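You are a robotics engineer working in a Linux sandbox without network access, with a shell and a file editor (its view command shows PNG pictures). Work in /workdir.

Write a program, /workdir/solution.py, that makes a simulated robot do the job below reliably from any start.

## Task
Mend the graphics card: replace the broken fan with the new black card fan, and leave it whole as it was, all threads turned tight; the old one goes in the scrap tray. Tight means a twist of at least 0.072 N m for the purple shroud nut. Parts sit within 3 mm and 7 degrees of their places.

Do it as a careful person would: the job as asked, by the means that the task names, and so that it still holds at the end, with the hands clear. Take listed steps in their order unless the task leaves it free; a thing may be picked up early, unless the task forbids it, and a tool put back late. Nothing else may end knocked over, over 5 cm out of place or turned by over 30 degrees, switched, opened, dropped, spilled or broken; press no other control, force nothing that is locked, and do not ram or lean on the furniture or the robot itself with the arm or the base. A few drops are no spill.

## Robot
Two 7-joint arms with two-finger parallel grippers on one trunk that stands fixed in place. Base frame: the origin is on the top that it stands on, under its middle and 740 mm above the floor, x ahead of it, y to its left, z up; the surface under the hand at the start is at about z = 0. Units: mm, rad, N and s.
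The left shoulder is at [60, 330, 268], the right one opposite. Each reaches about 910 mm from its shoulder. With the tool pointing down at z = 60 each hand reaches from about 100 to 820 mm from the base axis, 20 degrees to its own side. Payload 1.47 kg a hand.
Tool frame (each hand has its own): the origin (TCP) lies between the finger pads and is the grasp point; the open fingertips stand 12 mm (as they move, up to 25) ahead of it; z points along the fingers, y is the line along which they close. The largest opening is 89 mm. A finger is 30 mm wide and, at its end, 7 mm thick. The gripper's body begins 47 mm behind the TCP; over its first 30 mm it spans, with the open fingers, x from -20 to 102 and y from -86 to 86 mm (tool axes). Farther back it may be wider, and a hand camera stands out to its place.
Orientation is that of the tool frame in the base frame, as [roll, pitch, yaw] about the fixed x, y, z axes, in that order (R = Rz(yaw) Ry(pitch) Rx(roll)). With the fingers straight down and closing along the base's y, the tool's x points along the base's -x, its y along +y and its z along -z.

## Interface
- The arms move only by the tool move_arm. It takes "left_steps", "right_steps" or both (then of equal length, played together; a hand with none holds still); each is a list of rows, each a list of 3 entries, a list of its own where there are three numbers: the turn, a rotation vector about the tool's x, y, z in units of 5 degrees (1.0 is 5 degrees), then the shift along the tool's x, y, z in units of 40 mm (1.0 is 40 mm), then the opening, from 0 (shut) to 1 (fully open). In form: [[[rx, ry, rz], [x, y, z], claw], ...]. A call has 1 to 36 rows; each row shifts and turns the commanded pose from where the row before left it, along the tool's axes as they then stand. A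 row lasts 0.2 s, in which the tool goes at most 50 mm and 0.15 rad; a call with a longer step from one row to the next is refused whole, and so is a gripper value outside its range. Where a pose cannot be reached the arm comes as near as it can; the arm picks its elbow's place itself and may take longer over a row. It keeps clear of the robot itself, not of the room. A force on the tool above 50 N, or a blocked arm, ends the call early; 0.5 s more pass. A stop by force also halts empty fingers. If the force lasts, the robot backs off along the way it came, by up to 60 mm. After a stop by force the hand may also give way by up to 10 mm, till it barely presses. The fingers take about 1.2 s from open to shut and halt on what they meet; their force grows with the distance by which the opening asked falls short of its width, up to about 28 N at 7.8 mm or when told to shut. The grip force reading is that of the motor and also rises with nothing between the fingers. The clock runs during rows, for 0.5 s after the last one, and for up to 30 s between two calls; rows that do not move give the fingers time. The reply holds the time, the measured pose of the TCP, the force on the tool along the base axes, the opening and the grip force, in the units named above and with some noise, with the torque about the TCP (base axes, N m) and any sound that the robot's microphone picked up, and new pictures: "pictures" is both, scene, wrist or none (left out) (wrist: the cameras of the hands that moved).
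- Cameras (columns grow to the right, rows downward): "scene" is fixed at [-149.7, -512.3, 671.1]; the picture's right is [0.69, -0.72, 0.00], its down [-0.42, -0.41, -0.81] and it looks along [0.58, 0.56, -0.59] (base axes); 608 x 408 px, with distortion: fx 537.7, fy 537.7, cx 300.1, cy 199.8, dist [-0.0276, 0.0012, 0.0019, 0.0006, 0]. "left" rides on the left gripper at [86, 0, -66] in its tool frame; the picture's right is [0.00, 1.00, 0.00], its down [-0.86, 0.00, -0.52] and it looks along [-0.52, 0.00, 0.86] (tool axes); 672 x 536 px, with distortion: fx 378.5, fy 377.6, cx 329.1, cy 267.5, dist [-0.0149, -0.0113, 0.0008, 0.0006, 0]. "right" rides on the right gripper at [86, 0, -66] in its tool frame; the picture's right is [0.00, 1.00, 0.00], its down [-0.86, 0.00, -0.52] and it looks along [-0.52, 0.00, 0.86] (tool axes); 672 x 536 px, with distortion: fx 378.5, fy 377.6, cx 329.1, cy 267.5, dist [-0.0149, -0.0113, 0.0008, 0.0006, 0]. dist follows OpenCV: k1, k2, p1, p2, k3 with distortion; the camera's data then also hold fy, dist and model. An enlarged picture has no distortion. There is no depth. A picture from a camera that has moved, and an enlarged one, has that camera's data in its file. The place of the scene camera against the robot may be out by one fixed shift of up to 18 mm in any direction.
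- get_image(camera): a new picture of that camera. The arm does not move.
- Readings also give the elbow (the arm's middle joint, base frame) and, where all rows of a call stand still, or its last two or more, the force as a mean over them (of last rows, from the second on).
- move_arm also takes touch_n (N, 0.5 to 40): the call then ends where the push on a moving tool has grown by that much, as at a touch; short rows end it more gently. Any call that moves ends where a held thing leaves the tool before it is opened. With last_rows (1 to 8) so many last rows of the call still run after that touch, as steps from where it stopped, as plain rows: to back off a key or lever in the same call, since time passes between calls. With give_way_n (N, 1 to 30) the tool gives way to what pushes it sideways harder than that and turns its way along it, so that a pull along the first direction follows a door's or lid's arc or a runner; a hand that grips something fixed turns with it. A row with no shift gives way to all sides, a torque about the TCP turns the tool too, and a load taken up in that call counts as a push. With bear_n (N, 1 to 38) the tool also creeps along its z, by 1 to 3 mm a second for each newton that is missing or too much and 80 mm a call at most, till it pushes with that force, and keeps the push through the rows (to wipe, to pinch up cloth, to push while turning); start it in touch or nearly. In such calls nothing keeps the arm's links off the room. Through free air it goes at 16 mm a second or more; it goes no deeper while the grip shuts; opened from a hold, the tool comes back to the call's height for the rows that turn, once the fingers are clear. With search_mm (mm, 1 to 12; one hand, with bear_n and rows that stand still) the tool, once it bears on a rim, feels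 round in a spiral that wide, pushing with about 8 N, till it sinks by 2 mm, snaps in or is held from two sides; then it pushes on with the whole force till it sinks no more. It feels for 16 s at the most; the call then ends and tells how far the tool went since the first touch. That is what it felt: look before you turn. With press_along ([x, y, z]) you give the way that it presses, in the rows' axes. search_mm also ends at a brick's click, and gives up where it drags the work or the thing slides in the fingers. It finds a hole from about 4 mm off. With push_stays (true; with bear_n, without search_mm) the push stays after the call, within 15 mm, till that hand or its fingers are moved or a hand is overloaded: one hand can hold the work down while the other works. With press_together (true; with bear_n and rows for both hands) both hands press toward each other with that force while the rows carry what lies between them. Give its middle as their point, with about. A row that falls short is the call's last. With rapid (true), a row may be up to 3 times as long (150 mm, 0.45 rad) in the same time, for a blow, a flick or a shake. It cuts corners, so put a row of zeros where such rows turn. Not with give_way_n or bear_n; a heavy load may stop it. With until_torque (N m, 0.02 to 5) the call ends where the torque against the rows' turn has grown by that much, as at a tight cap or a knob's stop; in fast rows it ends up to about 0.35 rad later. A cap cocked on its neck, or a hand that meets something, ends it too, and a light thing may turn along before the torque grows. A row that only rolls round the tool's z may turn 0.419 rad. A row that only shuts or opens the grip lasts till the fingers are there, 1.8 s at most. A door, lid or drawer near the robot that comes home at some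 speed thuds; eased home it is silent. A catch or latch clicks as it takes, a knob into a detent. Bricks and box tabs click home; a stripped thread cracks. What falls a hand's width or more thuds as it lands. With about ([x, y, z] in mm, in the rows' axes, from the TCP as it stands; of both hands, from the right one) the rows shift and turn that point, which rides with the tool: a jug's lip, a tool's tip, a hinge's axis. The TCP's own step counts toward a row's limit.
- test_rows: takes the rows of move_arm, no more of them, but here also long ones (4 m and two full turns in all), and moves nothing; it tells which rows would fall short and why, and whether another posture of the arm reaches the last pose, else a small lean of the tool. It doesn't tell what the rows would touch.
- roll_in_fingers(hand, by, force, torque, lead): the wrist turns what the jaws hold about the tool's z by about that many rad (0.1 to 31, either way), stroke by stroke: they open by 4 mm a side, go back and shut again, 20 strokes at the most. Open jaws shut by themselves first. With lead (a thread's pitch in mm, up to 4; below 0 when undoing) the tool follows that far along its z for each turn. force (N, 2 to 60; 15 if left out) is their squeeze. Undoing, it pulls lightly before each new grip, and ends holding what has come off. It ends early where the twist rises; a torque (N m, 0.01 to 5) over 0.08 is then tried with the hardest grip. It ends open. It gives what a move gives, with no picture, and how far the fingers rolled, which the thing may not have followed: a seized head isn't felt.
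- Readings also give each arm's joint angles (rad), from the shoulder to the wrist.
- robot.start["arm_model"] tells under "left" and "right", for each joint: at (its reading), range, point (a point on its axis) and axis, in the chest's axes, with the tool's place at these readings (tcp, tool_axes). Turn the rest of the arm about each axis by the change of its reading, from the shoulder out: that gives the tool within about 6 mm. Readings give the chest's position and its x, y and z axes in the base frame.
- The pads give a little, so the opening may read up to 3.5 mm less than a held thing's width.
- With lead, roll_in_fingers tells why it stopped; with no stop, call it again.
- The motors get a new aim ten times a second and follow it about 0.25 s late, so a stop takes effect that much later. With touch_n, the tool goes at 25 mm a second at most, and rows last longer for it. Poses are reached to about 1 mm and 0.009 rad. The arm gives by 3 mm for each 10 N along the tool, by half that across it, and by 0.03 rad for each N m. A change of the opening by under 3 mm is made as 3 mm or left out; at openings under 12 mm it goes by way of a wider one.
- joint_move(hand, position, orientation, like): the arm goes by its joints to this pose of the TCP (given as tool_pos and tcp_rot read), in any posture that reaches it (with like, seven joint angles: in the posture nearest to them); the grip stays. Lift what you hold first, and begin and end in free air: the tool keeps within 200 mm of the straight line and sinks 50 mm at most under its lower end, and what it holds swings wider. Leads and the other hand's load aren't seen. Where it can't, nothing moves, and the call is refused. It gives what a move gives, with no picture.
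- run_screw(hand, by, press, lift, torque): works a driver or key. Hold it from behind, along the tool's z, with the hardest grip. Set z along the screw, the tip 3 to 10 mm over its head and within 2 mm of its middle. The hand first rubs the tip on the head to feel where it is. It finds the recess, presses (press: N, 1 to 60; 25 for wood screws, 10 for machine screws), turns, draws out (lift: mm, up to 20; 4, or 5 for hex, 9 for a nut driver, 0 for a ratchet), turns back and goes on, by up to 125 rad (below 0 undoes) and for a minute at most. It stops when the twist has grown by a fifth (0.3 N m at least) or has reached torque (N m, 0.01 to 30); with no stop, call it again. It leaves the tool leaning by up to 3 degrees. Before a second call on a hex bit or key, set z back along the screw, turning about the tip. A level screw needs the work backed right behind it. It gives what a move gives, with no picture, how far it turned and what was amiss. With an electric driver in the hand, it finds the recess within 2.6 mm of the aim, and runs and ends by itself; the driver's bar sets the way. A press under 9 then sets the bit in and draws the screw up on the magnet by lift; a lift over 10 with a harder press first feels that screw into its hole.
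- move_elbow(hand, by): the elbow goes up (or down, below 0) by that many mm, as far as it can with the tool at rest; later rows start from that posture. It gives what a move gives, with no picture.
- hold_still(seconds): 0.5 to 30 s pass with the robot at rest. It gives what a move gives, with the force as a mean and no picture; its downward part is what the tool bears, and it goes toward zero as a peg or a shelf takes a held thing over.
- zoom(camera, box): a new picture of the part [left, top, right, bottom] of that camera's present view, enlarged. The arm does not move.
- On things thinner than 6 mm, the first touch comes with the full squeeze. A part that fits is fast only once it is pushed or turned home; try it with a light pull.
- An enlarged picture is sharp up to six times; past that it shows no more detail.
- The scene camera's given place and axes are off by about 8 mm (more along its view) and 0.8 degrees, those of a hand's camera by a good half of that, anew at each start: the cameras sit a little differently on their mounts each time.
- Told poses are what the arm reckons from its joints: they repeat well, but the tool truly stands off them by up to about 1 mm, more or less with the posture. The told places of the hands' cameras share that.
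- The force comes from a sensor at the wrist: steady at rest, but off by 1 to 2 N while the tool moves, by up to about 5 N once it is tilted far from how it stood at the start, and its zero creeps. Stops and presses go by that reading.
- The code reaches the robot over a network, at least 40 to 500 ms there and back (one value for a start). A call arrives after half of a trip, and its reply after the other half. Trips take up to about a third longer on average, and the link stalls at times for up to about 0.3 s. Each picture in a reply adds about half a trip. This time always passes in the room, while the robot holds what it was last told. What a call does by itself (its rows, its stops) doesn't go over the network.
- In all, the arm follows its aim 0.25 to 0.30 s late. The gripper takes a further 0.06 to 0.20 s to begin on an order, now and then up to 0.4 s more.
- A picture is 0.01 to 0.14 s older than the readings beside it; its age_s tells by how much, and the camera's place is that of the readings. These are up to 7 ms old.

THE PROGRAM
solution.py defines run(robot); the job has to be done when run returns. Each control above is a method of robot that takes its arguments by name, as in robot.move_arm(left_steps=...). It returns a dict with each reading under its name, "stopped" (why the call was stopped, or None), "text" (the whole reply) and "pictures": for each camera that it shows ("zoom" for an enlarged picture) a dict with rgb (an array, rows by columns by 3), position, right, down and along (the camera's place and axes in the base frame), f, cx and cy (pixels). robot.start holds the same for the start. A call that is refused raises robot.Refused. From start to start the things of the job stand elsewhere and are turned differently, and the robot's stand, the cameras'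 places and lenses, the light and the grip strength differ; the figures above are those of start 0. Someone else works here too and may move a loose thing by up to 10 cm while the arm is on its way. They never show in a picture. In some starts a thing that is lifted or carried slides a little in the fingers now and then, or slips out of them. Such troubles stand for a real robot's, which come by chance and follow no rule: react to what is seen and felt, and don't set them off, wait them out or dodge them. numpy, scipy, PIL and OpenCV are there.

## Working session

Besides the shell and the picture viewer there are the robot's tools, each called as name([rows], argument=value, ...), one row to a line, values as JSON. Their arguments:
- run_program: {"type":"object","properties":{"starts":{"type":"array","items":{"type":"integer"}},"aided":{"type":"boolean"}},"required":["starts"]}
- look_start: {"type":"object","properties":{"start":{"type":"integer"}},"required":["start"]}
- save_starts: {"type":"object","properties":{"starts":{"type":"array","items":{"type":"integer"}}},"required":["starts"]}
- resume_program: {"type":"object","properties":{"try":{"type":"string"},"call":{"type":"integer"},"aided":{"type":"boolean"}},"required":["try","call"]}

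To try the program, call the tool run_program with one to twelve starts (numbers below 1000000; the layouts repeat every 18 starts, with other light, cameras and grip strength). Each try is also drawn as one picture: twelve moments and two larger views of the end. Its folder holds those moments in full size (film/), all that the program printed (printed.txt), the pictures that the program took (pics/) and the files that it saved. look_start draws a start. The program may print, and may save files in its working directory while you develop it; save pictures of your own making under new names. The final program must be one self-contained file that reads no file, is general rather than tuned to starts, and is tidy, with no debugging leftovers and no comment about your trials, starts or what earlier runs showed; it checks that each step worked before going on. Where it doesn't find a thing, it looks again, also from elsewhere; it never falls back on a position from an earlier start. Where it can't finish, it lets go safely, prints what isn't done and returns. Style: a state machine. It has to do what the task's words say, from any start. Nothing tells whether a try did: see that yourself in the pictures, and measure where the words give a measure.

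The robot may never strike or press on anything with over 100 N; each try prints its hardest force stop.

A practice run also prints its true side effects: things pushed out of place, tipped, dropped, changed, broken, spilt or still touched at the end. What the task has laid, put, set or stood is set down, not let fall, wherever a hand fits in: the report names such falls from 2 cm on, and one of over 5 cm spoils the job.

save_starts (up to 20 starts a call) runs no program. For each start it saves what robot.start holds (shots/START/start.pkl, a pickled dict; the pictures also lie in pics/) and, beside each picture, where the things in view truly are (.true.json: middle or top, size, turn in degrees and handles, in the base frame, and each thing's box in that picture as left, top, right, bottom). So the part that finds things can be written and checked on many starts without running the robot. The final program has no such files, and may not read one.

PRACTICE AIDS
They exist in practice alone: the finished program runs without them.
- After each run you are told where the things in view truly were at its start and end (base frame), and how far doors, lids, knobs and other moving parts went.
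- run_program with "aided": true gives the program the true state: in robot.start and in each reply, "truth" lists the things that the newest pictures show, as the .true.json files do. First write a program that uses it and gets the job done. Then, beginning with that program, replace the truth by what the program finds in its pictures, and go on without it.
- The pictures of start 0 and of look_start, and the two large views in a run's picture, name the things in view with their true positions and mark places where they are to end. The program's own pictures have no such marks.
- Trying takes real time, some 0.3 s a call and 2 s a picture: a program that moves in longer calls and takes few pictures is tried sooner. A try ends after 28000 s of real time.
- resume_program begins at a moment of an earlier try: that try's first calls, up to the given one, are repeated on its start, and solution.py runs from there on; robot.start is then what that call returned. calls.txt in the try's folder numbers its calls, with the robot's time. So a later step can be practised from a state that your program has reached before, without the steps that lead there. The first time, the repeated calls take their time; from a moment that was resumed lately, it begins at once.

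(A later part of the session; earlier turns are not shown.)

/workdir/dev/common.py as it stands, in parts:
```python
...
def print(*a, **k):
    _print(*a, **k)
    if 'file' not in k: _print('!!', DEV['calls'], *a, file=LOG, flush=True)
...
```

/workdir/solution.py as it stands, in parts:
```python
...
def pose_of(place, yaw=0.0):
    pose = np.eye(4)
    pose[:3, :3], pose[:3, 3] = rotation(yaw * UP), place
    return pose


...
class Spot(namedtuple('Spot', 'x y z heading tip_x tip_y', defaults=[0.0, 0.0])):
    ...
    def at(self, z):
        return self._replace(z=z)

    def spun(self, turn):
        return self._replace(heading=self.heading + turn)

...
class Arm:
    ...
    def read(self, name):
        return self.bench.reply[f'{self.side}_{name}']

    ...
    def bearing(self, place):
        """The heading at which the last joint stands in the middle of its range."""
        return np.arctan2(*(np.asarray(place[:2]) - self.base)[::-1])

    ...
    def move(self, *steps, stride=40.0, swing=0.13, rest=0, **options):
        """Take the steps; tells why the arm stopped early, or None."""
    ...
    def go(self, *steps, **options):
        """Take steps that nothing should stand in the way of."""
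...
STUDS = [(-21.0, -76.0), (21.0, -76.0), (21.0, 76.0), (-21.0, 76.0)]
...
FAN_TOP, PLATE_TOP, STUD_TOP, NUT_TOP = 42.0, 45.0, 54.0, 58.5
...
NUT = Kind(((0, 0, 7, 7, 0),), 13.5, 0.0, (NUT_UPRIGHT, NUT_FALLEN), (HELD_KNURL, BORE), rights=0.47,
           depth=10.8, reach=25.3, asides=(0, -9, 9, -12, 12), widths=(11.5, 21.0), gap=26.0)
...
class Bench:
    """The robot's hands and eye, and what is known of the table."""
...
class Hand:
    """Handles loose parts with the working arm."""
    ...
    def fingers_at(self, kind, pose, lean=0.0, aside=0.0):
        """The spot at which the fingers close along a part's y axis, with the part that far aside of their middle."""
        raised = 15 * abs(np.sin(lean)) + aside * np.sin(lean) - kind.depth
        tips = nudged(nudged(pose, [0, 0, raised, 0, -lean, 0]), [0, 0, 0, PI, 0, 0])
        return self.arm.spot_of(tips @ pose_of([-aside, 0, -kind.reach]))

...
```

run_program(starts=[342,343,344,345,346,347,348,349,350,351,352,353])

```text
start 342: the program ran to its end; ended at 1873 s after 797 calls; force stops 0; side effects: none; picture: runs/057_start342/film.png
truly, at the start (base frame, mm): black card fan middle [330.0, -64.0, 36.0], turned -90.0 degrees; black card fan middle [430.0, -196.0, 6.0], turned 92.0 degrees; white fan shroud middle [330.0, -100.0, 45.0], turned -90.0 degrees; purple shroud nut middle [309.0, -24.0, 52.0], turned -90.0 degrees; purple shroud nut middle [351.0, -24.0, 52.0], turned -90.0 degrees; purple shroud nut middle [309.0, -176.0, 52.0], turned -90.0 degrees; purple shroud nut middle [351.0, -176.0, 52.0], turned -90.0 degrees; broken fan middle [330.0, -136.0, 36.0], turned -90.0 degrees; scrap tray top [315.0, 130.0, 4.0], turned -90.0 degrees; graphics card leaflet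 middle [610.0, -208.0, 133.0], turned -95.0 degrees; twin fan card middle [330.0, -100.0, 34.0], turned -90.0 degrees; scrap tray middle [315.0, 130.0, 12.0], turned -90.0 degrees; blue controller card middle [390.0, 363.0, 36.0], turned -90.0 degrees; yellow backup module middle [280.0, 345.0, 20.0], turned -90.0 degrees
truly, at the end (base frame, mm): black card fan middle [330.0, -63.0, 36.0], turned -90.0 degrees; black card fan middle [330.0, -136.0, 36.0], turned 0.0 degrees; white fan shroud middle [330.0, -99.0, 45.0], turned -90.0 degrees; purple shroud nut middle [309.0, -23.0, 52.0], turned -38.0 degrees; purple shroud nut middle [351.0, -24.0, 52.0], turned -37.0 degrees; purple shroud nut middle [309.0, -175.0, 52.0], turned -26.0 degrees; purple shroud nut middle [351.0, -176.0, 52.0], turned -10.0 degrees; broken fan middle [315.0, 131.0, 10.0], turned -90.0 degrees; scrap tray top [315.0, 130.0, 4.0], turned -90.0 degrees; twin fan card middle [330.0, -100.0, 34.0], turned -90.0 degrees; scrap tray middle [315.0, 130.0, 12.0], turned -90.0 degrees; graphics card leaflet middle [610.0, -208.0, 133.0], turned -95.0 degrees; yellow backup module middle [280.0, 345.0, 20.0], turned -90.0 degrees; blue controller card middle [390.0, 363.0, 36.0], turned -90.0 degrees
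fit_shroud: the shroud does not go into its place
The card is mended.

start 343: the program ran to its end; ended at 2082 s after 974 calls; force stops 0; side effects: none; picture: runs/057_start343/film.png
truly, at the start (base frame, mm): black card fan middle [230.0, -14.0, 36.0], turned -90.0 degrees; white fan shroud middle [230.0, -50.0, 45.0], turned -90.0 degrees; purple shroud nut middle [209.0, 26.0, 52.0], turned -90.0 degrees; purple shroud nut middle [251.0, 26.0, 52.0], turned -90.0 degrees; purple shroud nut middle [209.0, -126.0, 52.0], turned -90.0 degrees; purple shroud nut middle [251.0, -126.0, 52.0], turned -90.0 degrees; broken fan middle [230.0, -86.0, 36.0], turned -90.0 degrees; scrap tray top [215.0, 180.0, 4.0], turned -90.0 degrees; graphics card leaflet middle [482.0, 67.0, 133.0], turned -86.0 degrees; twin fan card middle [230.0, -50.0, 34.0], turned -90.0 degrees; scrap tray middle [215.0, 180.0, 12.0], turned -90.0 degrees; blue controller card middle [290.0, 413.0, 36.0], turned -90.0 degrees; yellow backup module middle [180.0, 395.0, 20.0], turned -90.0 degrees; white air filter middle [315.0, 510.0, 35.0], turned -90.0 degrees; white air filter middle [265.0, 510.0, 35.0], turned -90.0 degrees
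truly, at the end (base frame, mm): black card fan middle [230.0, -14.0, 36.0], turned -90.0 degrees; black card fan middle [230.0, -86.0, 36.0], turned -90.0 degrees; white fan shroud middle [230.0, -51.0, 45.0], turned -91.0 degrees; purple shroud nut middle [209.0, 26.0, 52.0], turned -33.0 degrees; purple shroud nut middle [251.0, 26.0, 52.0], turned -106.0 degrees; purple shroud nut middle [209.0, -126.0, 52.0], turned -35.0 degrees; purple shroud nut middle [251.0, -126.0, 52.0], turned -56.0 degrees; broken fan middle [215.0, 180.0, 10.0], turned -90.0 degrees; scrap tray top [215.0, 180.0, 4.0], turned -90.0 degrees; twin fan card middle [230.0, -50.0, 34.0], turned -90.0 degrees; scrap tray middle [215.0, 180.0, 12.0], turned -90.0 degrees; graphics card leaflet middle [482.0, 67.0, 133.0], turned -86.0 degrees; yellow backup module middle [180.0, 395.0, 20.0], turned -90.0 degrees; blue controller card middle [290.0, 413.0, 36.0], turned -90.0 degrees
undo_nut: the nut slipped out of the fingers
start_nut: the nut slipped out of the fingers
The card is mended.

start 344: the program ran to its end; ended at 1909 s after 744 calls; force stops 0; side effects: none; picture: runs/057_start344/film.png
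truly, at the start (base frame, mm): black card fan middle [230.0, 36.0, 36.0], turned -90.0 degrees; black card fan middle [367.0, -24.0, 6.0], turned 139.0 degrees; white fan shroud middle [230.0, 0.0, 45.0], turned -90.0 degrees; purple shroud nut middle [209.0, 76.0, 52.0], turned -90.0 degrees; purple shroud nut middle [251.0, 76.0, 52.0], turned -90.0 degrees; purple shroud nut middle [209.0, -76.0, 52.0], turned -90.0 degrees; purple shroud nut middle [251.0, -76.0, 52.0], turned -90.0 degrees; broken fan middle [230.0, -36.0, 36.0], turned -90.0 degrees; graphics card leaflet middle [517.0, -47.0, 133.0], turned -90.0 degrees; blue controller card middle [290.0, 463.0, 36.0], turned -90.0 degrees; scrap tray middle [215.0, 230.0, 12.0], turned -90.0 degrees; twin fan card middle [230.0, 0.0, 34.0], turned -90.0 degrees; white air filter middle [315.0, 560.0, 35.0], turned -90.0 degrees; white air filter middle [265.0, 560.0, 35.0], turned -90.0 degrees
truly, at the end (base frame, mm): black card fan middle [230.0, 36.0, 36.0], turned -90.0 degrees; black card fan middle [230.0, -36.0, 36.0], turned 90.0 degrees; white fan shroud middle [230.0, 1.0, 45.0], turned -90.0 degrees; purple shroud nut middle [209.0, 76.0, 52.0], turned -22.0 degrees; purple shroud nut middle [251.0, 76.0, 52.0], turned -24.0 degrees; purple shroud nut middle [209.0, -76.0, 52.0], turned -36.0 degrees; purple shroud nut middle [251.0, -76.0, 52.0], turned -34.0 degrees; broken fan middle [215.0, 230.0, 10.0], turned -90.0 degrees; scrap tray top [215.0, 230.0, 4.0], turned -90.0 degrees; twin fan card middle [230.0, 0.0, 34.0], turned -90.0 degrees; scrap tray middle [215.0, 230.0, 12.0], turned -90.0 degrees; graphics card leaflet middle [517.0, -47.0, 133.0], turned -90.0 degrees;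 yellow backup module middle [180.0, 445.0, 20.0], turned -90.0 degrees; blue controller card middle [290.0, 463.0, 36.0], turned -90.0 degrees
The card is mended.

start 345: the program ran to its end; ended at 2123 s after 794 calls; force stops 0; side effects: none; picture: runs/057_start345/film.png
truly, at the start (base frame, mm): black card fan middle [180.0, -14.0, 36.0], turned -90.0 degrees; black card fan middle [293.0, 58.0, 6.0], turned -49.0 degrees; white fan shroud middle [180.0, -50.0, 45.0], turned -90.0 degrees; purple shroud nut middle [159.0, 26.0, 52.0], turned -90.0 degrees; purple shroud nut middle [201.0, 26.0, 52.0], turned -90.0 degrees; purple shroud nut middle [159.0, -126.0, 52.0], turned -90.0 degrees; purple shroud nut middle [201.0, -126.0, 52.0], turned -90.0 degrees; broken fan middle [180.0, -86.0, 36.0], turned -90.0 degrees; scrap tray top [165.0, 180.0, 4.0], turned -90.0 degrees; graphics card leaflet middle [450.0, 9.0, 133.0], turned -88.0 degrees; scrap tray middle [165.0, 180.0, 12.0], turned -90.0 degrees; twin fan card middle [180.0, -50.0, 34.0], turned -90.0 degrees; blue controller card middle [240.0, 413.0, 36.0], turned -90.0 degrees
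truly, at the end (base frame, mm): black card fan middle [180.0, -15.0, 36.0], turned -90.0 degrees; black card fan middle [180.0, -86.0, 36.0], turned 180.0 degrees; white fan shroud middle [180.0, -50.0, 45.0], turned -90.0 degrees; purple shroud nut middle [159.0, 26.0, 52.0], turned -36.0 degrees; purple shroud nut middle [201.0, 26.0, 52.0], turned -33.0 degrees; purple shroud nut middle [159.0, -126.0, 52.0], turned -26.0 degrees; purple shroud nut middle [201.0, -126.0, 52.0], turned -25.0 degrees; broken fan middle [166.0, 180.0, 10.0], turned -90.0 degrees; scrap tray top [165.0, 180.0, 4.0], turned -90.0 degrees; twin fan card middle [180.0, -50.0, 34.0], turned -90.0 degrees; scrap tray middle [165.0, 180.0, 12.0], turned -90.0 degrees; graphics card leaflet middle [450.0, 9.0, 133.0], turned -88.0 degrees; yellow backup module middle [130.0, 395.0, 20.0], turned -90.0 degrees; blue controller card middle [240.0, 413.0, 36.0], turned -90.0 degrees
seat_fan: the new fan has shifted in the fingers
The card is mended.

start 346: the program ran to its end; ended at 1874 s after 762 calls; force stops 0; side effects: none; picture: runs/057_start346/film.png
truly, at the start (base frame, mm): black card fan middle [280.0, -64.0, 36.0], turned -90.0 degrees; black card fan middle [347.0, -311.0, 6.0], turned 37.0 degrees; white fan shroud middle [280.0, -100.0, 45.0], turned -90.0 degrees; purple shroud nut middle [259.0, -24.0, 52.0], turned -90.0 degrees; purple shroud nut middle [301.0, -24.0, 52.0], turned -90.0 degrees; purple shroud nut middle [259.0, -176.0, 52.0], turned -90.0 degrees; purple shroud nut middle [301.0, -176.0, 52.0], turned -90.0 degrees; broken fan middle [280.0, -136.0, 36.0], turned -90.0 degrees; scrap tray top [265.0, 130.0, 4.0],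 turned -90.0 degrees; scrap tray middle [265.0, 130.0, 12.0], turned -90.0 degrees; twin fan card middle [280.0, -100.0, 34.0], turned -90.0 degrees; graphics card leaflet middle [563.0, -144.0, 133.0], turned -85.0 degrees; blue controller card middle [340.0, 363.0, 36.0], turned -90.0 degrees; yellow backup module middle [230.0, 345.0, 20.0], turned -90.0 degrees
truly, at the end (base frame, mm): black card fan middle [280.0, -65.0, 36.0], turned -90.0 degrees; black card fan middle [280.0, -136.0, 36.0], turned 90.0 degrees; white fan shroud middle [279.0, -100.0, 45.0], turned -90.0 degrees; purple shroud nut middle [259.0, -24.0, 52.0], turned -35.0 degrees; purple shroud nut middle [301.0, -24.0, 52.0], turned -33.0 degrees; purple shroud nut middle [259.0, -176.0, 52.0], turned -33.0 degrees; purple shroud nut middle [301.0, -176.0, 52.0], turned -25.0 degrees; broken fan middle [265.0, 130.0, 10.0], turned -90.0 degrees; scrap tray top [265.0, 130.0, 4.0], turned -90.0 degrees; twin fan card middle [280.0, -100.0, 34.0], turned -90.0 degrees; scrap tray middle [265.0, 130.0, 12.0], turned -90.0 degrees; graphics card leaflet middle [563.0, -144.0, 133.0], turned -85.0 degrees; yellow backup module middle [230.0, 345.0, 20.0], turned -90.0 degrees; blue controller card middle [340.0, 363.0, 36.0], turned -90.0 degrees
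The card is mended.

start 347: the program ran to its end; ended at 1993 s after 835 calls; force stops 0; side effects: none; picture: runs/057_start347/film.png
truly, at the start (base frame, mm): black card fan middle [230.0, -64.0, 36.0], turned -90.0 degrees; white fan shroud middle [230.0, -100.0, 45.0], turned -90.0 degrees; purple shroud nut middle [209.0, -24.0, 52.0], turned -90.0 degrees; purple shroud nut middle [251.0, -24.0, 52.0], turned -90.0 degrees; purple shroud nut middle [209.0, -176.0, 52.0], turned -90.0 degrees; purple shroud nut middle [251.0, -176.0, 52.0], turned -90.0 degrees; broken fan middle [230.0, -136.0, 36.0], turned -90.0 degrees; scrap tray top [215.0, 130.0, 4.0], turned -90.0 degrees; graphics card leaflet middle [493.0, -184.0, 133.0], turned -91.0 degrees; scrap tray middle [215.0, 130.0, 12.0], turned -90.0 degrees; twin fan card middle [230.0, -100.0, 34.0], turned -90.0 degrees; blue controller card middle [290.0, 363.0, 36.0], turned -90.0 degrees; yellow backup module middle [180.0, 345.0, 20.0], turned -90.0 degrees
truly, at the end (base frame, mm): black card fan middle [231.0, -65.0, 36.0], turned -90.0 degrees; black card fan middle [230.0, -137.0, 36.0], turned -90.0 degrees; white fan shroud middle [230.0, -100.0, 45.0], turned -90.0 degrees; purple shroud nut middle [209.0, -24.0, 52.0], turned -29.0 degrees; purple shroud nut middle [251.0, -24.0, 52.0], turned -24.0 degrees; purple shroud nut middle [209.0, -176.0, 52.0], turned -43.0 degrees; purple shroud nut middle [251.0, -176.0, 52.0], turned -25.0 degrees; broken fan middle [215.0, 130.0, 10.0], turned -90.0 degrees; scrap tray top [215.0, 130.0, 4.0], turned -90.0 degrees; twin fan card middle [230.0, -100.0, 34.0], turned -90.0 degrees; scrap tray middle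 [215.0, 130.0, 12.0], turned -90.0 degrees; graphics card leaflet middle [493.0, -184.0, 133.0], turned -91.0 degrees; yellow backup module middle [180.0, 345.0, 20.0], turned -90.0 degrees; blue controller card middle [290.0, 363.0, 36.0], turned -90.0 degrees
The card is mended.

start 348: the program ran to its end; ended at 2119 s after 865 calls; force stops 0; side effects: none; picture: runs/057_start348/film.png
truly, at the start (base frame, mm): black card fan middle [180.0, -14.0, 36.0], turned -90.0 degrees; black card fan middle [162.0, -242.0, 6.0], turned 41.0 degrees; white fan shroud middle [180.0, -50.0, 45.0], turned -90.0 degrees; purple shroud nut middle [159.0, 26.0, 52.0], turned -90.0 degrees; purple shroud nut middle [201.0, 26.0, 52.0], turned -90.0 degrees; purple shroud nut middle [159.0, -126.0, 52.0], turned -90.0 degrees; purple shroud nut middle [201.0, -126.0, 52.0], turned -90.0 degrees; broken fan middle [180.0, -86.0, 36.0], turned -90.0 degrees; scrap tray top [165.0, 180.0, 4.0], turned -90.0 degrees; graphics card leaflet middle [402.0, -167.0, 133.0], turned -102.0 degrees; scrap tray middle [165.0, 180.0, 12.0], turned -90.0 degrees; twin fan card middle [180.0, -50.0, 34.0], turned -90.0 degrees
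truly, at the end (base frame, mm): black card fan middle [180.0, -15.0, 36.0], turned -90.0 degrees; black card fan middle [180.0, -87.0, 36.0], turned 90.0 degrees; white fan shroud middle [179.0, -50.0, 45.0], turned -90.0 degrees; purple shroud nut middle [159.0, 26.0, 52.0], turned -45.0 degrees; purple shroud nut middle [201.0, 26.0, 52.0], turned -39.0 degrees; purple shroud nut middle [159.0, -126.0, 52.0], turned -32.0 degrees; purple shroud nut middle [201.0, -126.0, 52.0], turned -34.0 degrees; broken fan middle [165.0, 181.0, 10.0], turned -90.0 degrees; scrap tray top [165.0, 180.0, 4.0], turned -90.0 degrees; twin fan card middle [180.0, -50.0, 34.0], turned -90.0 degrees; scrap tray middle [165.0, 180.0, 12.0], turned -90.0 degrees; graphics card leaflet middle [402.0, -167.0, 133.0], turned -102.0 degrees; yellow backup module middle [130.0, 395.0, 20.0], turned -90.0 degrees; blue controller card middle [240.0, 413.0, 36.0], turned -90.0 degrees
The card is mended.

start 349: the program ran to its end; ended at 2019 s after 885 calls; force stops 0; side effects: none; picture: runs/057_start349/film.png
truly, at the start (base frame, mm): black card fan middle [280.0, -14.0, 36.0], turned -90.0 degrees; black card fan middle [139.0, -147.0, 6.0], turned 42.0 degrees; white fan shroud middle [280.0, -50.0, 45.0], turned -90.0 degrees; purple shroud nut middle [259.0, 26.0, 52.0], turned -90.0 degrees; purple shroud nut middle [301.0, 26.0, 52.0], turned -90.0 degrees; purple shroud nut middle [259.0, -126.0, 52.0], turned -90.0 degrees; purple shroud nut middle [301.0, -126.0, 52.0], turned -90.0 degrees; broken fan middle [280.0, -86.0, 36.0], turned -90.0 degrees; scrap tray top [265.0, 180.0, 4.0], turned -90.0 degrees; graphics card leaflet middle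 [505.0, -20.0, 133.0], turned -89.0 degrees; twin fan card middle [280.0, -50.0, 34.0], turned -90.0 degrees; scrap tray middle [265.0, 180.0, 12.0], turned -90.0 degrees; blue controller card middle [340.0, 413.0, 36.0], turned -90.0 degrees; yellow backup module middle [230.0, 395.0, 20.0], turned -90.0 degrees; white air filter middle [365.0, 510.0, 35.0], turned -90.0 degrees; white air filter middle [315.0, 510.0, 35.0], turned -90.0 degrees
truly, at the end (base frame, mm): black card fan middle [280.0, -14.0, 36.0], turned -90.0 degrees; black card fan middle [280.0, -87.0, 36.0], turned 90.0 degrees; white fan shroud middle [281.0, -50.0, 45.0], turned -90.0 degrees; purple shroud nut middle [259.0, 26.0, 52.0], turned -133.0 degrees; purple shroud nut middle [301.0, 26.0, 52.0], turned -32.0 degrees; purple shroud nut middle [259.0, -126.0, 52.0], turned -43.0 degrees; purple shroud nut middle [301.0, -126.0, 52.0], turned -36.0 degrees; broken fan middle [265.0, 180.0, 10.0], turned -90.0 degrees; scrap tray top [265.0, 180.0, 4.0], turned -90.0 degrees; twin fan card middle [280.0, -50.0, 34.0], turned -90.0 degrees; scrap tray middle [265.0, 180.0, 12.0], turned -90.0 degrees; graphics card leaflet middle [505.0, -20.0, 133.0], turned -89.0 degrees; yellow backup module middle [230.0, 395.0, 20.0], turned -90.0 degrees; blue controller card middle [340.0, 413.0, 36.0], turned -90.0 degrees
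undo_nut: the nut slipped out of the fingers
The card is mended.

start 350: the program ran to its end; ended at 1967 s after 828 calls; force stops 0; side effects: none; picture: runs/057_start350/film.png
truly, at the start (base frame, mm): black card fan middle [280.0, -14.0, 36.0], turned -90.0 degrees; black card fan middle [186.0, -227.0, 6.0], turned 136.0 degrees; white fan shroud middle [280.0, -50.0, 45.0], turned -90.0 degrees; purple shroud nut middle [259.0, 26.0, 52.0], turned -90.0 degrees; purple shroud nut middle [301.0, 26.0, 52.0], turned -90.0 degrees; purple shroud nut middle [259.0, -126.0, 52.0], turned -90.0 degrees; purple shroud nut middle [301.0, -126.0, 52.0], turned -90.0 degrees; broken fan middle [280.0, -86.0, 36.0], turned -90.0 degrees; scrap tray top [265.0, 180.0, 4.0], turned -90.0 degrees; graphics card leaflet middle [551.0, -103.0, 133.0], turned -95.0 degrees; scrap tray middle [265.0, 180.0, 12.0], turned -90.0 degrees; twin fan card middle [280.0, -50.0, 34.0], turned -90.0 degrees; blue controller card middle [340.0, 413.0, 36.0], turned -90.0 degrees; yellow backup module middle [230.0, 395.0, 20.0], turned -90.0 degrees
truly, at the end (base frame, mm): black card fan middle [280.0, -13.0, 36.0], turned -91.0 degrees; black card fan middle [280.0, -85.0, 36.0], turned 180.0 degrees; white fan shroud middle [280.0, -50.0, 45.0], turned -90.0 degrees; purple shroud nut middle [259.0, 27.0, 52.0], turned -44.0 degrees; purple shroud nut middle [301.0, 26.0, 52.0], turned -34.0 degrees; purple shroud nut middle [259.0, -125.0, 52.0], turned -35.0 degrees; purple shroud nut middle [301.0, -126.0, 52.0], turned -33.0 degrees; broken fan middle [266.0, 180.0, 10.0], turned -90.0 degrees; scrap tray top [265.0, 180.0, 4.0], turned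 -90.0 degrees; twin fan card middle [280.0, -50.0, 34.0], turned -90.0 degrees; scrap tray middle [265.0, 180.0, 12.0], turned -90.0 degrees; graphics card leaflet middle [551.0, -103.0, 133.0], turned -95.0 degrees; yellow backup module middle [230.0, 395.0, 20.0], turned -90.0 degrees; blue controller card middle [340.0, 413.0, 36.0], turned -90.0 degrees
fit_shroud: the shroud does not go into its place
The card is mended.

start 351: the program ran to its end; ended at 1839 s after 808 calls; force stops 0; side effects: none; picture: runs/057_start351/film.png
truly, at the start (base frame, mm): black card fan middle [280.0, -114.0, 36.0], turned -90.0 degrees; black card fan middle [273.0, -372.0, 6.0], turned 116.0 degrees; white fan shroud middle [280.0, -150.0, 45.0], turned -90.0 degrees; purple shroud nut middle [259.0, -74.0, 52.0], turned -90.0 degrees; purple shroud nut middle [301.0, -74.0, 52.0], turned -90.0 degrees; purple shroud nut middle [259.0, -226.0, 52.0], turned -90.0 degrees; purple shroud nut middle [301.0, -226.0, 52.0], turned -90.0 degrees; broken fan middle [280.0, -186.0, 36.0], turned -90.0 degrees; scrap tray top [265.0, 80.0, 4.0], turned -90.0 degrees; graphics card leaflet middle [507.0, -213.0, 133.0], turned -87.0 degrees; scrap tray middle [265.0, 80.0, 12.0], turned -90.0 degrees; twin fan card middle [280.0, -150.0, 34.0], turned -90.0 degrees; blue controller card middle [340.0, 313.0, 36.0], turned -90.0 degrees
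truly, at the end (base frame, mm): black card fan middle [280.0, -114.0, 36.0], turned -90.0 degrees; black card fan middle [280.0, -186.0, 36.0], turned 179.0 degrees; white fan shroud middle [280.0, -150.0, 45.0], turned -90.0 degrees; purple shroud nut middle [259.0, -74.0, 52.0], turned -35.0 degrees; purple shroud nut middle [301.0, -74.0, 52.0], turned -46.0 degrees; purple shroud nut middle [259.0, -226.0, 52.0], turned -34.0 degrees; purple shroud nut middle [301.0, -226.0, 52.0], turned -23.0 degrees; broken fan middle [265.0, 81.0, 10.0], turned -90.0 degrees; scrap tray top [265.0, 80.0, 4.0], turned -90.0 degrees; twin fan card middle [280.0, -150.0, 34.0], turned -90.0 degrees; scrap tray middle [265.0, 80.0, 12.0], turned -90.0 degrees; graphics card leaflet middle [507.0, -213.0, 133.0], turned -87.0 degrees; blue controller card middle [340.0, 313.0, 36.0], turned -90.0 degrees
The card is mended.

start 352: the program ran to its end; ended at 1746 s after 754 calls; force stops 0; side effects: none; picture: runs/057_start352/film.png
truly, at the start (base frame, mm): black card fan middle [330.0, 36.0, 36.0], turned -90.0 degrees; black card fan middle [430.0, 67.0, 6.0], turned 147.0 degrees; white fan shroud middle [330.0, 0.0, 45.0], turned -90.0 degrees; purple shroud nut middle [309.0, 76.0, 52.0], turned -90.0 degrees; purple shroud nut middle [351.0, 76.0, 52.0], turned -90.0 degrees; purple shroud nut middle [309.0, -76.0, 52.0], turned -90.0 degrees; purple shroud nut middle [351.0, -76.0, 52.0], turned -90.0 degrees; broken fan middle [330.0, -36.0, 36.0], turned -90.0 degrees; scrap tray top [315.0, 230.0, 4.0], turned -90.0 degrees; twin fan card middle [330.0, 0.0, 34.0], turned -90.0 degrees; graphics card leaflet middle [579.0, 28.0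, 133.0], turned -91.0 degrees; scrap tray middle [315.0, 230.0, 12.0], turned -90.0 degrees; blue controller card middle [390.0, 463.0, 36.0], turned -90.0 degrees; yellow backup module middle [280.0, 445.0, 20.0], turned -90.0 degrees; black cage fan middle [290.0, 515.0, 22.0], turned -90.0 degrees; white air filter middle [365.0, 560.0, 35.0], turned -90.0 degrees
truly, at the end (base frame, mm): black card fan middle [330.0, 36.0, 36.0], turned -90.0 degrees; black card fan middle [329.0, -36.0, 36.0], turned 90.0 degrees; white fan shroud middle [329.0, 1.0, 45.0], turned -90.0 degrees; purple shroud nut middle [308.0, 76.0, 52.0], turned -31.0 degrees; purple shroud nut middle [350.0, 76.0, 52.0], turned -32.0 degrees; purple shroud nut middle [309.0, -76.0, 52.0], turned -53.0 degrees; purple shroud nut middle [351.0, -76.0, 52.0], turned -47.0 degrees; broken fan middle [314.0, 230.0, 10.0], turned -90.0 degrees; scrap tray top [315.0, 230.0, 4.0], turned -90.0 degrees; twin fan card middle [329.0, 0.0, 34.0], turned -90.0 degrees; scrap tray middle [315.0, 230.0, 12.0], turned -90.0 degrees; graphics card leaflet middle [579.0, 28.0, 133.0], turned -91.0 degrees; yellow backup module middle [280.0, 445.0, 20.0], turned -90.0 degrees; blue controller card middle [390.0, 463.0, 36.0], turned -90.0 degrees
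The card is mended.

start 353: the program ran to its end; ended at 1715 s after 728 calls; force stops 0; side effects: none; picture: runs/057_start353/film.png
truly, at the start (base frame, mm): black card fan middle [330.0, 36.0, 36.0], turned -90.0 degrees; black card fan middle [345.0, -190.0, 6.0], turned 171.0 degrees; white fan shroud middle [330.0, 0.0, 45.0], turned -90.0 degrees; purple shroud nut middle [309.0, 76.0, 52.0], turned -90.0 degrees; purple shroud nut middle [351.0, 76.0, 52.0], turned -90.0 degrees; purple shroud nut middle [309.0, -76.0, 52.0], turned -90.0 degrees; purple shroud nut middle [351.0, -76.0, 52.0], turned -90.0 degrees; broken fan middle [330.0, -36.0, 36.0], turned -90.0 degrees; scrap tray top [315.0, 230.0, 4.0], turned -90.0 degrees; graphics card leaflet middle [558.0, 84.0, 133.0], turned -101.0 degrees; scrap tray middle [315.0, 230.0, 12.0], turned -90.0 degrees; twin fan card middle [330.0, 0.0, 34.0], turned -90.0 degrees; blue controller card middle [390.0, 463.0, 36.0], turned -90.0 degrees; yellow backup module middle [280.0, 445.0, 20.0], turned -90.0 degrees; black cage fan middle [290.0, 515.0, 22.0], turned -90.0 degrees; white air filter middle [415.0, 560.0, 35.0], turned -90.0 degrees
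truly, at the end (base frame, mm): black card fan middle [331.0, 36.0, 36.0], turned -90.0 degrees; black card fan middle [330.0, -36.0, 36.0], turned -90.0 degrees; white fan shroud middle [330.0, 0.0, 45.0], turned -90.0 degrees; purple shroud nut middle [309.0, 76.0, 52.0], turned -39.0 degrees; purple shroud nut middle [351.0, 76.0, 52.0], turned -32.0 degrees; purple shroud nut middle [309.0, -76.0, 52.0], turned -42.0 degrees; purple shroud nut middle [351.0, -76.0, 52.0], turned -33.0 degrees; broken fan middle [315.0, 231.0, 10.0], turned -90.0 degrees; scrap tray top [315.0, 230.0, 4.0], turned -90.0 degrees; twin fan card middle [330.0, 0.0, 34.0], turned -90.0 degrees; scrap tray middle [315.0, 230.0, 12.0], turned -90.0 degrees; graphics card leaflet middle [558.0, 84.0, 133.0], turned -101.0 degrees; yellow backup module middle [280.0, 445.0, 20.0], turned -90.0 degrees; blue controller card middle [390.0, 463.0, 36.0], turned -90.0 degrees
The card is mended.
```

```bash
cd /workdir && ls runs/057_start349 runs/054_start311 | grep -v '^cp' ; ls runs/057_start349/film; grep -h "twist" runs/054_start3*/log.txt | cut -c1-140 | head -30
```

```text
runs/054_start311:
calls.txt
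film
film.png
fits.pkl
log.txt
pics
printed.txt
solution.py
trace.txt

runs/057_start349:
calls.txt
film
film.png
pics
printed.txt
solution.py
00_0s.png
01_58s.png
02_120s.png
03_194s.png
04_309s.png
05_489s.png
06_675s.png
07_881s.png
08_1088s.png
09_1343s.png
10_1665s.png
11_2019s.png
   944 twist -0.002 [0.03 0.10 0.08 0.10 0.16 0.12 0.13 0.17] 16.100
   1033 twist -0.002 [0.06 0.08 0.07 0.11 0.14 0.14 0.14] 16.100
   1203 twist 0.006 [0.02 0.08 0.07 0.05 0.09 0.12 0.12 0.14 0.14] 15.600
   1348 twist 0.008 [0.07 0.09 0.10 0.09 0.15 0.13 0.15] 14.800
   833 twist -0.014 [0.06 0.12 0.10 0.14 0.17] 15.200
   1014 twist -0.010 [0.08 0.07 0.09 0.14 0.14 0.15] 14.800
   1105 twist -0.007 [0.07 0.11 0.07 0.12 0.13 0.14 0.16] 15.200
   1279 twist -0.013 [0.05 0.08 0.09 0.09 0.11 0.12 0.10 0.13 0.14 0.18] 15.200
   870 twist -0.010 [0.01 0.01 0.00 0.02 0.01 0.02 0.00 0.01 0.02 0.02 0.01 0.01 0.01 0.01 0.01 0.01 0.00 0.00 0.00 0.01 0.00 0.02 0.01 0.00
   901 twist -0.012 [0.00 0.01 -0.01 0.01 -0.01 -0.01 -0.01 -0.02 0.01 -0.01 0.00 0.00 0.00 -0.01 0.00 0.00 0.00 -0.03 0.00 0.00 0.00 -0.02 
   936 twist -0.014 [-0.02 0.01 0.01 0.02 0.02 0.04 0.05 0.07 0.10 0.09 0.13 0.12 0.12 0.12 0.14 0.17] 15.200
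   1012 twist -0.017 [0.01 -0.00 0.01 0.01 -0.00 0.02 0.02 0.02 0.01 -0.00 0.01 0.02 -0.00 0.01 -0.00 0.01 -0.00 0.02 0.01 0.01 0.01 0.02 0.
   1050 twist -0.016 [0.07 0.09 0.08 0.09 0.13 0.13 0.13 0.14 0.17] 15.200
   1255 twist -0.002 [0.08 0.08 0.07 0.06 0.15 0.13 0.15 0.13] 15.200
   1353 twist -0.002 [0.00 -0.02 0.00 0.00 -0.02 0.00 -0.02 0.00 0.00 -0.02 0.00 -0.01 0.00 0.00 -0.01 -0.01 -0.01 0.01 -0.01 0.00 -0.02 0.0
   1362 twist -0.003 [0.12 0.13 0.16 0.12] 15.600
   777 twist 0.002 [0.06 0.06 0.07 0.10 0.10 0.13 0.13 0.14 0.16] 15.100
   869 twist 0.003 [0.05 -0.00 -0.01 0.01 0.05 0.05 0.10 0.09 0.09 0.16 0.11 0.14 0.14] 14.800
   952 twist 0.001 [0.06 0.13 0.12 0.12 0.14 0.14 0.19] 15.100
   1039 twist 0.002 [0.09 0.16 0.12 0.15 0.18] 15.100
   939 twist -0.006 [0.04 0.08 0.10 0.10 0.16 0.12 0.19] 14.700
   1028 twist -0.007 [0.08 0.09 0.07 0.10 0.06 0.04 0.03 0.04 -0.01 0.06 0.11 0.12 0.14 0.14 0.19] 14.700
   1112 twist -0.010 [0.07 0.07 0.09 0.13 0.12 0.18] 14.700
   1196 twist -0.003 [0.05 0.07 0.06 0.10 0.13 0.11 0.13 0.15] 15.100
   926 twist 0.026 [0.03 0.00 0.06 0.06 0.08 0.11 0.07 0.05 0.05 0.04 -0.01 0.04 0.09 0.09 0.12 0.12 0.16 0.19] 15.300
   1130 twist 0.028 [0.03 0.04 0.04 0.06 0.05 0.10 0.10 0.11 0.13 0.15 0.14] 14.700
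   1289 twist 0.032 [0.02 0.08 0.03 0.07 0.07 0.07 0.03 0.05 0.01 0.06 0.08 0.07 0.13 0.12 0.13 0.16] 14.700
   1368 twist 0.028 [0.10 0.13 0.14 0.11 0.21] 15.300
```

View /workdir/runs/057_start349/film.png

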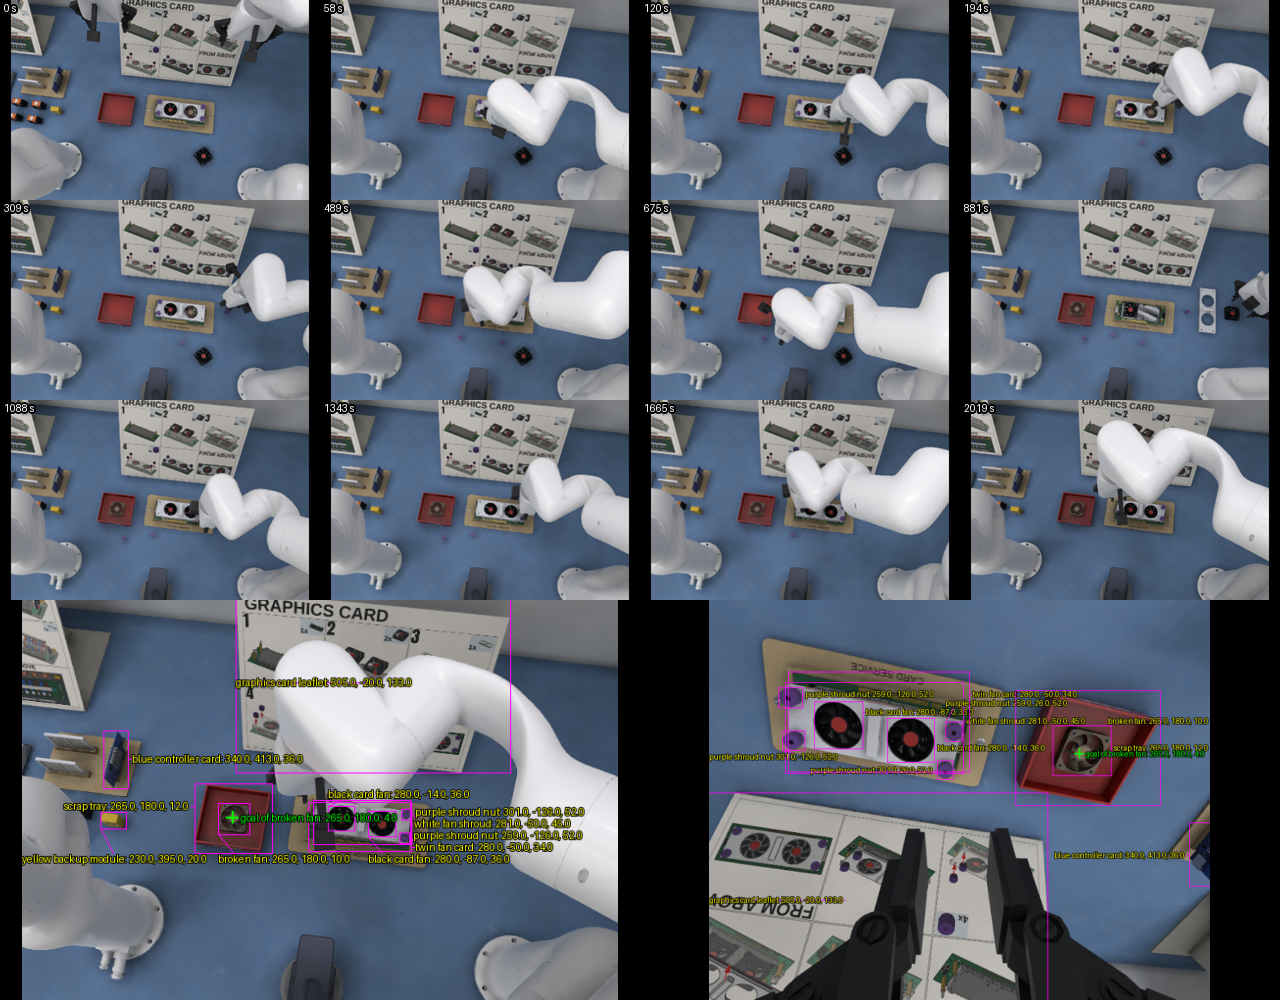

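```bash
cd /workdir && tail -2 runs/057_start349/calls.txt runs/057_start343/calls.txt 2>/dev/null || (tail -n2 runs/057_start349/calls.txt; tail -n2 runs/057_start343/calls.txt); for s in 342 350; do echo $s; awk '{if(p!=""&&$2-p>9&&$2>780&&$2<1200&&$4=="move_arm")print $1,$2,$2-p,$4,"prev",q; p=$2;q=$4}' runs/057_start$s/calls.txt; done
cat > dev/probe.py <<'E'


def run(robot):
    bench = Bench(robot)
    arm, hand = bench.arm, Hand(bench)
    def nuts():
        return {tuple(np.round(t['middle'][:2], -1)): t for t in robot.get_image(camera='right')['truth'] if 'nut' in t['name']}
    arm.go(arm.spot, rest=2)
    found = nuts()
    print(list(found.values())[0])
    for key, t in found.items():
        spot = hand.fingers_at(NUT, pose_of([*t['middle'][:2], NUT_TOP], arm.bearing(t['middle']) + 1))
        arm.go(arm.spot.at(130), NUT.gap, spot.at(130), rest=2)
        arm.move(spot, stride=5, touch_n=4, rest=2)
        zero = []
        for _ in range(4):
            arm.go(spot, rest=2); zero.append(arm.read('moment')[2])
        arm.go(0, rest=1)
        twists = [0, 0, 0]
        while len(twists) < 40 and np.mean(twists[-3:]) < 0.085:
            arm.go(arm.spot.spun(-0.02), rest=2)
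            twists.append(arm.read('moment')[2] - np.mean(zero))
        print(key, np.round(twists[3:], 2).tolist())
        arm.go(NUT.gap, rest=1)
    arm.go(arm.spot.at(250))
E
cat tmp/final_v10.py dev/probe.py > solution.py
```

```text
884 2016.8 s zoom
885 2018.6 s move_arm
973 2080.5 s zoom
974 2082.2 s move_arm
342
455 895.4 10.7 move_arm prev move_arm
460 918.7 10.8 move_arm prev move_arm
465 942.2 11.1 move_arm prev move_arm
490 1049.0 11.2 move_arm prev move_arm
548 1153.3 9.2 move_arm prev move_arm
553 1178.6 13.1 move_arm prev move_arm
558 1199.9 9.1 move_arm prev move_arm
350
381 780.3 13.2 move_arm prev move_arm
427 864.2 17.3 move_arm prev move_arm
463 940.1 18.3 move_arm prev move_arm
499 1002.8 9.5 move_arm prev move_arm
514 1068.0 11 move_arm prev move_arm
519 1090.1 9.5 move_arm prev move_arm
524 1111.4 9.1 move_arm prev move_arm
529 1132.8 9.1 move_arm prev move_arm
```

resume_program(try="057_start349", call=885, aided=true)

```text
start 349: the program crashed; ended at 2019 s after 0 calls; force stops 0; side effects: none; picture: runs/058_start349/film.png
truly, at the start (base frame, mm): black card fan middle [280.0, -14.0, 36.0], turned -90.0 degrees; black card fan middle [139.0, -147.0, 6.0], turned 42.0 degrees; white fan shroud middle [280.0, -50.0, 45.0], turned -90.0 degrees; purple shroud nut middle [259.0, 26.0, 52.0], turned -90.0 degrees; purple shroud nut middle [301.0, 26.0, 52.0], turned -90.0 degrees; purple shroud nut middle [259.0, -126.0, 52.0], turned -90.0 degrees; purple shroud nut middle [301.0, -126.0, 52.0], turned -90.0 degrees; broken fan middle [280.0, -86.0, 36.0], turned -90.0 degrees; scrap tray top [265.0, 180.0, 4.0], turned -90.0 degrees; graphics card leaflet middle [505.0, -20.0, 133.0], turned -89.0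 degrees; twin fan card middle [280.0, -50.0, 34.0], turned -90.0 degrees; scrap tray middle [265.0, 180.0, 12.0], turned -90.0 degrees; blue controller card middle [340.0, 413.0, 36.0], turned -90.0 degrees; yellow backup module middle [230.0, 395.0, 20.0], turned -90.0 degrees; white air filter middle [365.0, 510.0, 35.0], turned -90.0 degrees; white air filter middle [315.0, 510.0, 35.0], turned -90.0 degrees
truly, at the end (base frame, mm): black card fan middle [280.0, -14.0, 36.0], turned -90.0 degrees; black card fan middle [280.0, -87.0, 36.0], turned 90.0 degrees; white fan shroud middle [281.0, -50.0, 45.0], turned -90.0 degrees; purple shroud nut middle [259.0, 26.0, 52.0], turned -133.0 degrees; purple shroud nut middle [301.0, 26.0, 52.0], turned -32.0 degrees; purple shroud nut middle [259.0, -126.0, 52.0], turned -43.0 degrees; purple shroud nut middle [301.0, -126.0, 52.0], turned -36.0 degrees; broken fan middle [265.0, 180.0, 10.0], turned -90.0 degrees; scrap tray top [265.0, 180.0, 4.0], turned -90.0 degrees; twin fan card middle [280.0, -50.0, 34.0], turned -90.0 degrees; scrap tray middle [265.0, 180.0, 12.0], turned -90.0 degrees; graphics card leaflet middle [505.0, -20.0, 133.0], turned -89.0 degrees; yellow backup module middle [230.0, 395.0, 20.0], turned -90.0 degrees; blue controller card middle [340.0, 413.0, 36.0], turned -90.0 degrees
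Traceback (most recent call last):
  File "solution.py", line 1651, in run
    bench = Bench(robot)
  File "solution.py", line 947, in __init__
    self.lens = robot.start['pictures']['right']
                ~~~~~~~~~~~~~~~~~~~~~~~^^^^^^^^^
KeyError: 'right'
```

```bash
cd /workdir && sed -i "s/^    bench = Bench(robot)$/    robot.start['pictures'] = robot.get_image(camera='right')['pictures']\n    bench = Bench(robot)/" dev/probe.py && cat tmp/final_v10.py dev/probe.py > solution.py; sed -n '420,470p' runs/057_start350/calls.txt | awk '{printf "%s:%s:%s ", $1,$2,substr($4,1,4)}'; echo; sed -n '440,500p' runs/057_start342/calls.txt | awk '{printf "%s:%s:%s ", $1,$2,substr($4,1,4)}'; echo;  sed -n '340,440p' runs/057_start342/calls.txt | awk '{printf "%s:%s:%s ", $1,$2,substr($4,1,4)}'
```

```text
420:839.3:move 421:840.6:join 422:841.7:move 423:841.9:zoom 424:842.9:move 425:844.4:move 426:846.9:move 427:864.2:move 428:867.2:test 429:868.5:move 430:871.0:move 431:873.7:move 432:874.9:join 433:876.1:join 434:877.2:move 435:878.1:move 436:881.4:move 437:882.8:move 438:884.3:move 439:886.4:move 440:887.9:move 441:889.4:move 442:889.6:test 443:889.8:test 444:893.5:move 445:893.7:zoom 446:897.1:move 447:897.3:zoom 448:897.8:test 449:899.9:move 450:903.8:move 451:905.5:move 452:907.6:move 453:909.9:move 454:911.2:join 455:912.3:move 456:915.2:move 457:916.4:join 458:917.5:move 459:917.7:zoom 460:918.7:move 461:920.2:move 462:921.8:move 463:940.1:move 464:941.0:move 465:942.9:move 466:944.5:move 467:944.8:test 468:945.0:test 469:948.3:move 470:948.5:zoom 
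440:865.2:move 441:865.4:zoom 442:865.7:zoom 443:866.7:move 444:867.8:move 445:870.1:move 446:871.5:move 447:873.2:move 448:875.4:move 449:875.5:zoom 450:878.1:move 451:878.3:zoom 452:881.5:move 453:882.8:move 454:884.7:move 455:895.4:move 456:896.7:move 457:904.6:move 458:905.9:move 459:907.9:move 460:918.7:move 461:920.0:move 462:927.9:move 463:929.2:move 464:931.1:move 465:942.2:move 466:943.6:move 467:951.6:move 468:952.9:move 469:955.1:move 470:963.2:move 471:964.7:move 472:972.6:move 473:973.9:move 474:975.6:move 475:984.2:move 476:985.7:move 477:993.7:move 478:995.0:move 479:996.7:move 480:1005.0:move 481:1006.5:move 482:1014.4:move 483:1015.7:move 484:1017.4:move 485:1025.3:move 486:1026.8:move 487:1034.7:move 488:1036.0:move 489:1037.8:move 490:1049.0:move 491:1050.3:move 492:1058.2:move 493:1059.5:move 494:1061.4:move 495:1063.5:move 496:1064.8:move 497:1066.1:move 498:1067.4:move 499:1068.7:move 500:1070.0:move 
340:701.5:move 341:703.8:move 342:706.5:move 343:706.7:zoom 344:707.7:move 345:709.8:move 346:711.8:move 347:713.3:move 348:715.2:move 349:719.1:move 350:720.3:join 351:721.4:move 352:721.6:zoom 353:721.9:zoom 354:724.5:move 355:727.2:move 356:727.4:zoom 357:727.6:zoom 358:728.0:test 359:728.3:test 360:731.2:move 361:733.9:move 362:734.1:zoom 363:737.5:move 364:737.7:zoom 365:738.5:test 366:738.8:test 367:741.7:move 368:744.0:move 369:744.2:zoom 370:747.6:move 371:747.8:zoom 372:748.3:test 373:750.4:move 374:754.3:move 375:756.0:move 376:758.1:move 377:760.6:move 378:763.3:move 379:763.5:zoom 380:764.5:move 381:766.1:move 382:767.6:move 383:770.5:move 384:772.3:test 385:773.6:move 386:775.9:move 387:778.8:move 388:779.8:move 389:783.0:move 390:785.1:move 391:786.8:move 392:788.9:move 393:790.1:move 394:791.6:move 395:792.0:test 396:792.2:test 397:796.0:move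 398:797.1:join 399:798.2:move 400:798.4:zoom 401:801.8:move 402:802.0:zoom 403:802.5:test 404:804.6:move 405:808.6:move 406:810.3:move 407:812.4:move 408:815.1:move 409:817.8:move 410:819.0:join 411:820.1:move 412:820.3:zoom 413:821.3:move 414:822.8:move 415:825.9:move 416:827.4:move 417:829.2:move 418:829.4:test 419:829.6:test 420:833.0:move 421:833.2:zoom 422:836.5:move 423:836.7:zoom 424:838.2:test 425:838.4:test 426:840.5:move 427:842.9:move 428:844.3:join 429:845.4:move 430:845.6:zoom 431:849.0:move 432:849.2:zoom 433:850.0:test 434:852.1:move 435:856.6:move 436:858.1:move 437:860.2:move 438:862.9:move 439:864.1:join 440:865.2:move 
```

resume_program(try="057_start349", call=885, aided=true)

```text
start 349: the program crashed; ended at 2020 s after 3 calls; force stops 0; side effects: none; picture: runs/059_start349/film.png
truly, at the start (base frame, mm): black card fan middle [280.0, -14.0, 36.0], turned -90.0 degrees; black card fan middle [139.0, -147.0, 6.0], turned 42.0 degrees; white fan shroud middle [280.0, -50.0, 45.0], turned -90.0 degrees; purple shroud nut middle [259.0, 26.0, 52.0], turned -90.0 degrees; purple shroud nut middle [301.0, 26.0, 52.0], turned -90.0 degrees; purple shroud nut middle [259.0, -126.0, 52.0], turned -90.0 degrees; purple shroud nut middle [301.0, -126.0, 52.0], turned -90.0 degrees; broken fan middle [280.0, -86.0, 36.0], turned -90.0 degrees; scrap tray top [265.0, 180.0, 4.0], turned -90.0 degrees; graphics card leaflet middle [505.0, -20.0, 133.0], turned -89.0 degrees; twin fan card middle [280.0, -50.0, 34.0], turned -90.0 degrees; scrap tray middle [265.0, 180.0, 12.0], turned -90.0 degrees; blue controller card middle [340.0, 413.0, 36.0], turned -90.0 degrees; yellow backup module middle [230.0, 395.0,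 20.0], turned -90.0 degrees; white air filter middle [365.0, 510.0, 35.0], turned -90.0 degrees; white air filter middle [315.0, 510.0, 35.0], turned -90.0 degrees
truly, at the end (base frame, mm): black card fan middle [280.0, -14.0, 36.0], turned -90.0 degrees; black card fan middle [280.0, -87.0, 36.0], turned 90.0 degrees; white fan shroud middle [281.0, -50.0, 45.0], turned -90.0 degrees; purple shroud nut middle [259.0, 26.0, 52.0], turned -133.0 degrees; purple shroud nut middle [301.0, 26.0, 52.0], turned -32.0 degrees; purple shroud nut middle [259.0, -126.0, 52.0], turned -43.0 degrees; purple shroud nut middle [301.0, -126.0, 52.0], turned -36.0 degrees; broken fan middle [265.0, 180.0, 10.0], turned -90.0 degrees; scrap tray top [265.0, 180.0, 4.0], turned -90.0 degrees; twin fan card middle [280.0, -50.0, 34.0], turned -90.0 degrees; scrap tray middle [265.0, 180.0, 12.0], turned -90.0 degrees; graphics card leaflet middle [505.0, -20.0, 133.0], turned -89.0 degrees; yellow backup module middle [230.0, 395.0, 20.0], turned -90.0 degrees; blue controller card middle [340.0, 413.0, 36.0], turned -90.0 degrees
Traceback (most recent call last):
  File "solution.py", line 1657, in run
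    found = nuts()
  File "solution.py", line 1655, in nuts
    return {tuple(np.round(t['middle'][:2], -1)): t for t in robot.get_image(camera='right')['truth'] if 'nut' in t['name']}
                           ~^^^^^^^^^^
KeyError: 'middle'
```

```bash
cd /workdir && python - <<'E'
s=open('dev/probe.py').read()
a=s.index("    def nuts()"); b=s.index("        spot = hand")
s=s[:a]+"    arm.go(arm.spot, rest=2)\n    for key in np.add(STUDS, CARD):\n        t = {'middle': key}\n"+s[b:]
open('dev/probe.py','w').write(s)
E
(cat tmp/final_v10.py dev/probe.py; echo "CARD = (280, -50)") > solution.py; tail -22 solution.py
```

```text
def run(robot):
    robot.start['pictures'] = robot.get_image(camera='right')['pictures']
    bench = Bench(robot)
    arm, hand = bench.arm, Hand(bench)
    arm.go(arm.spot, rest=2)
    for key in np.add(STUDS, CARD):
        t = {'middle': key}
        spot = hand.fingers_at(NUT, pose_of([*t['middle'][:2], NUT_TOP], arm.bearing(t['middle']) + 1))
        arm.go(arm.spot.at(130), NUT.gap, spot.at(130), rest=2)
        arm.move(spot, stride=5, touch_n=4, rest=2)
        zero = []
        for _ in range(4):
            arm.go(spot, rest=2); zero.append(arm.read('moment')[2])
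        arm.go(0, rest=1)
        twists = [0, 0, 0]
        while len(twists) < 40 and np.mean(twists[-3:]) < 0.085:
            arm.go(arm.spot.spun(-0.02), rest=2)
            twists.append(arm.read('moment')[2] - np.mean(zero))
        print(key, np.round(twists[3:], 2).tolist())
        arm.go(NUT.gap, rest=1)
    arm.go(arm.spot.at(250))
CARD = (280, -50)
```

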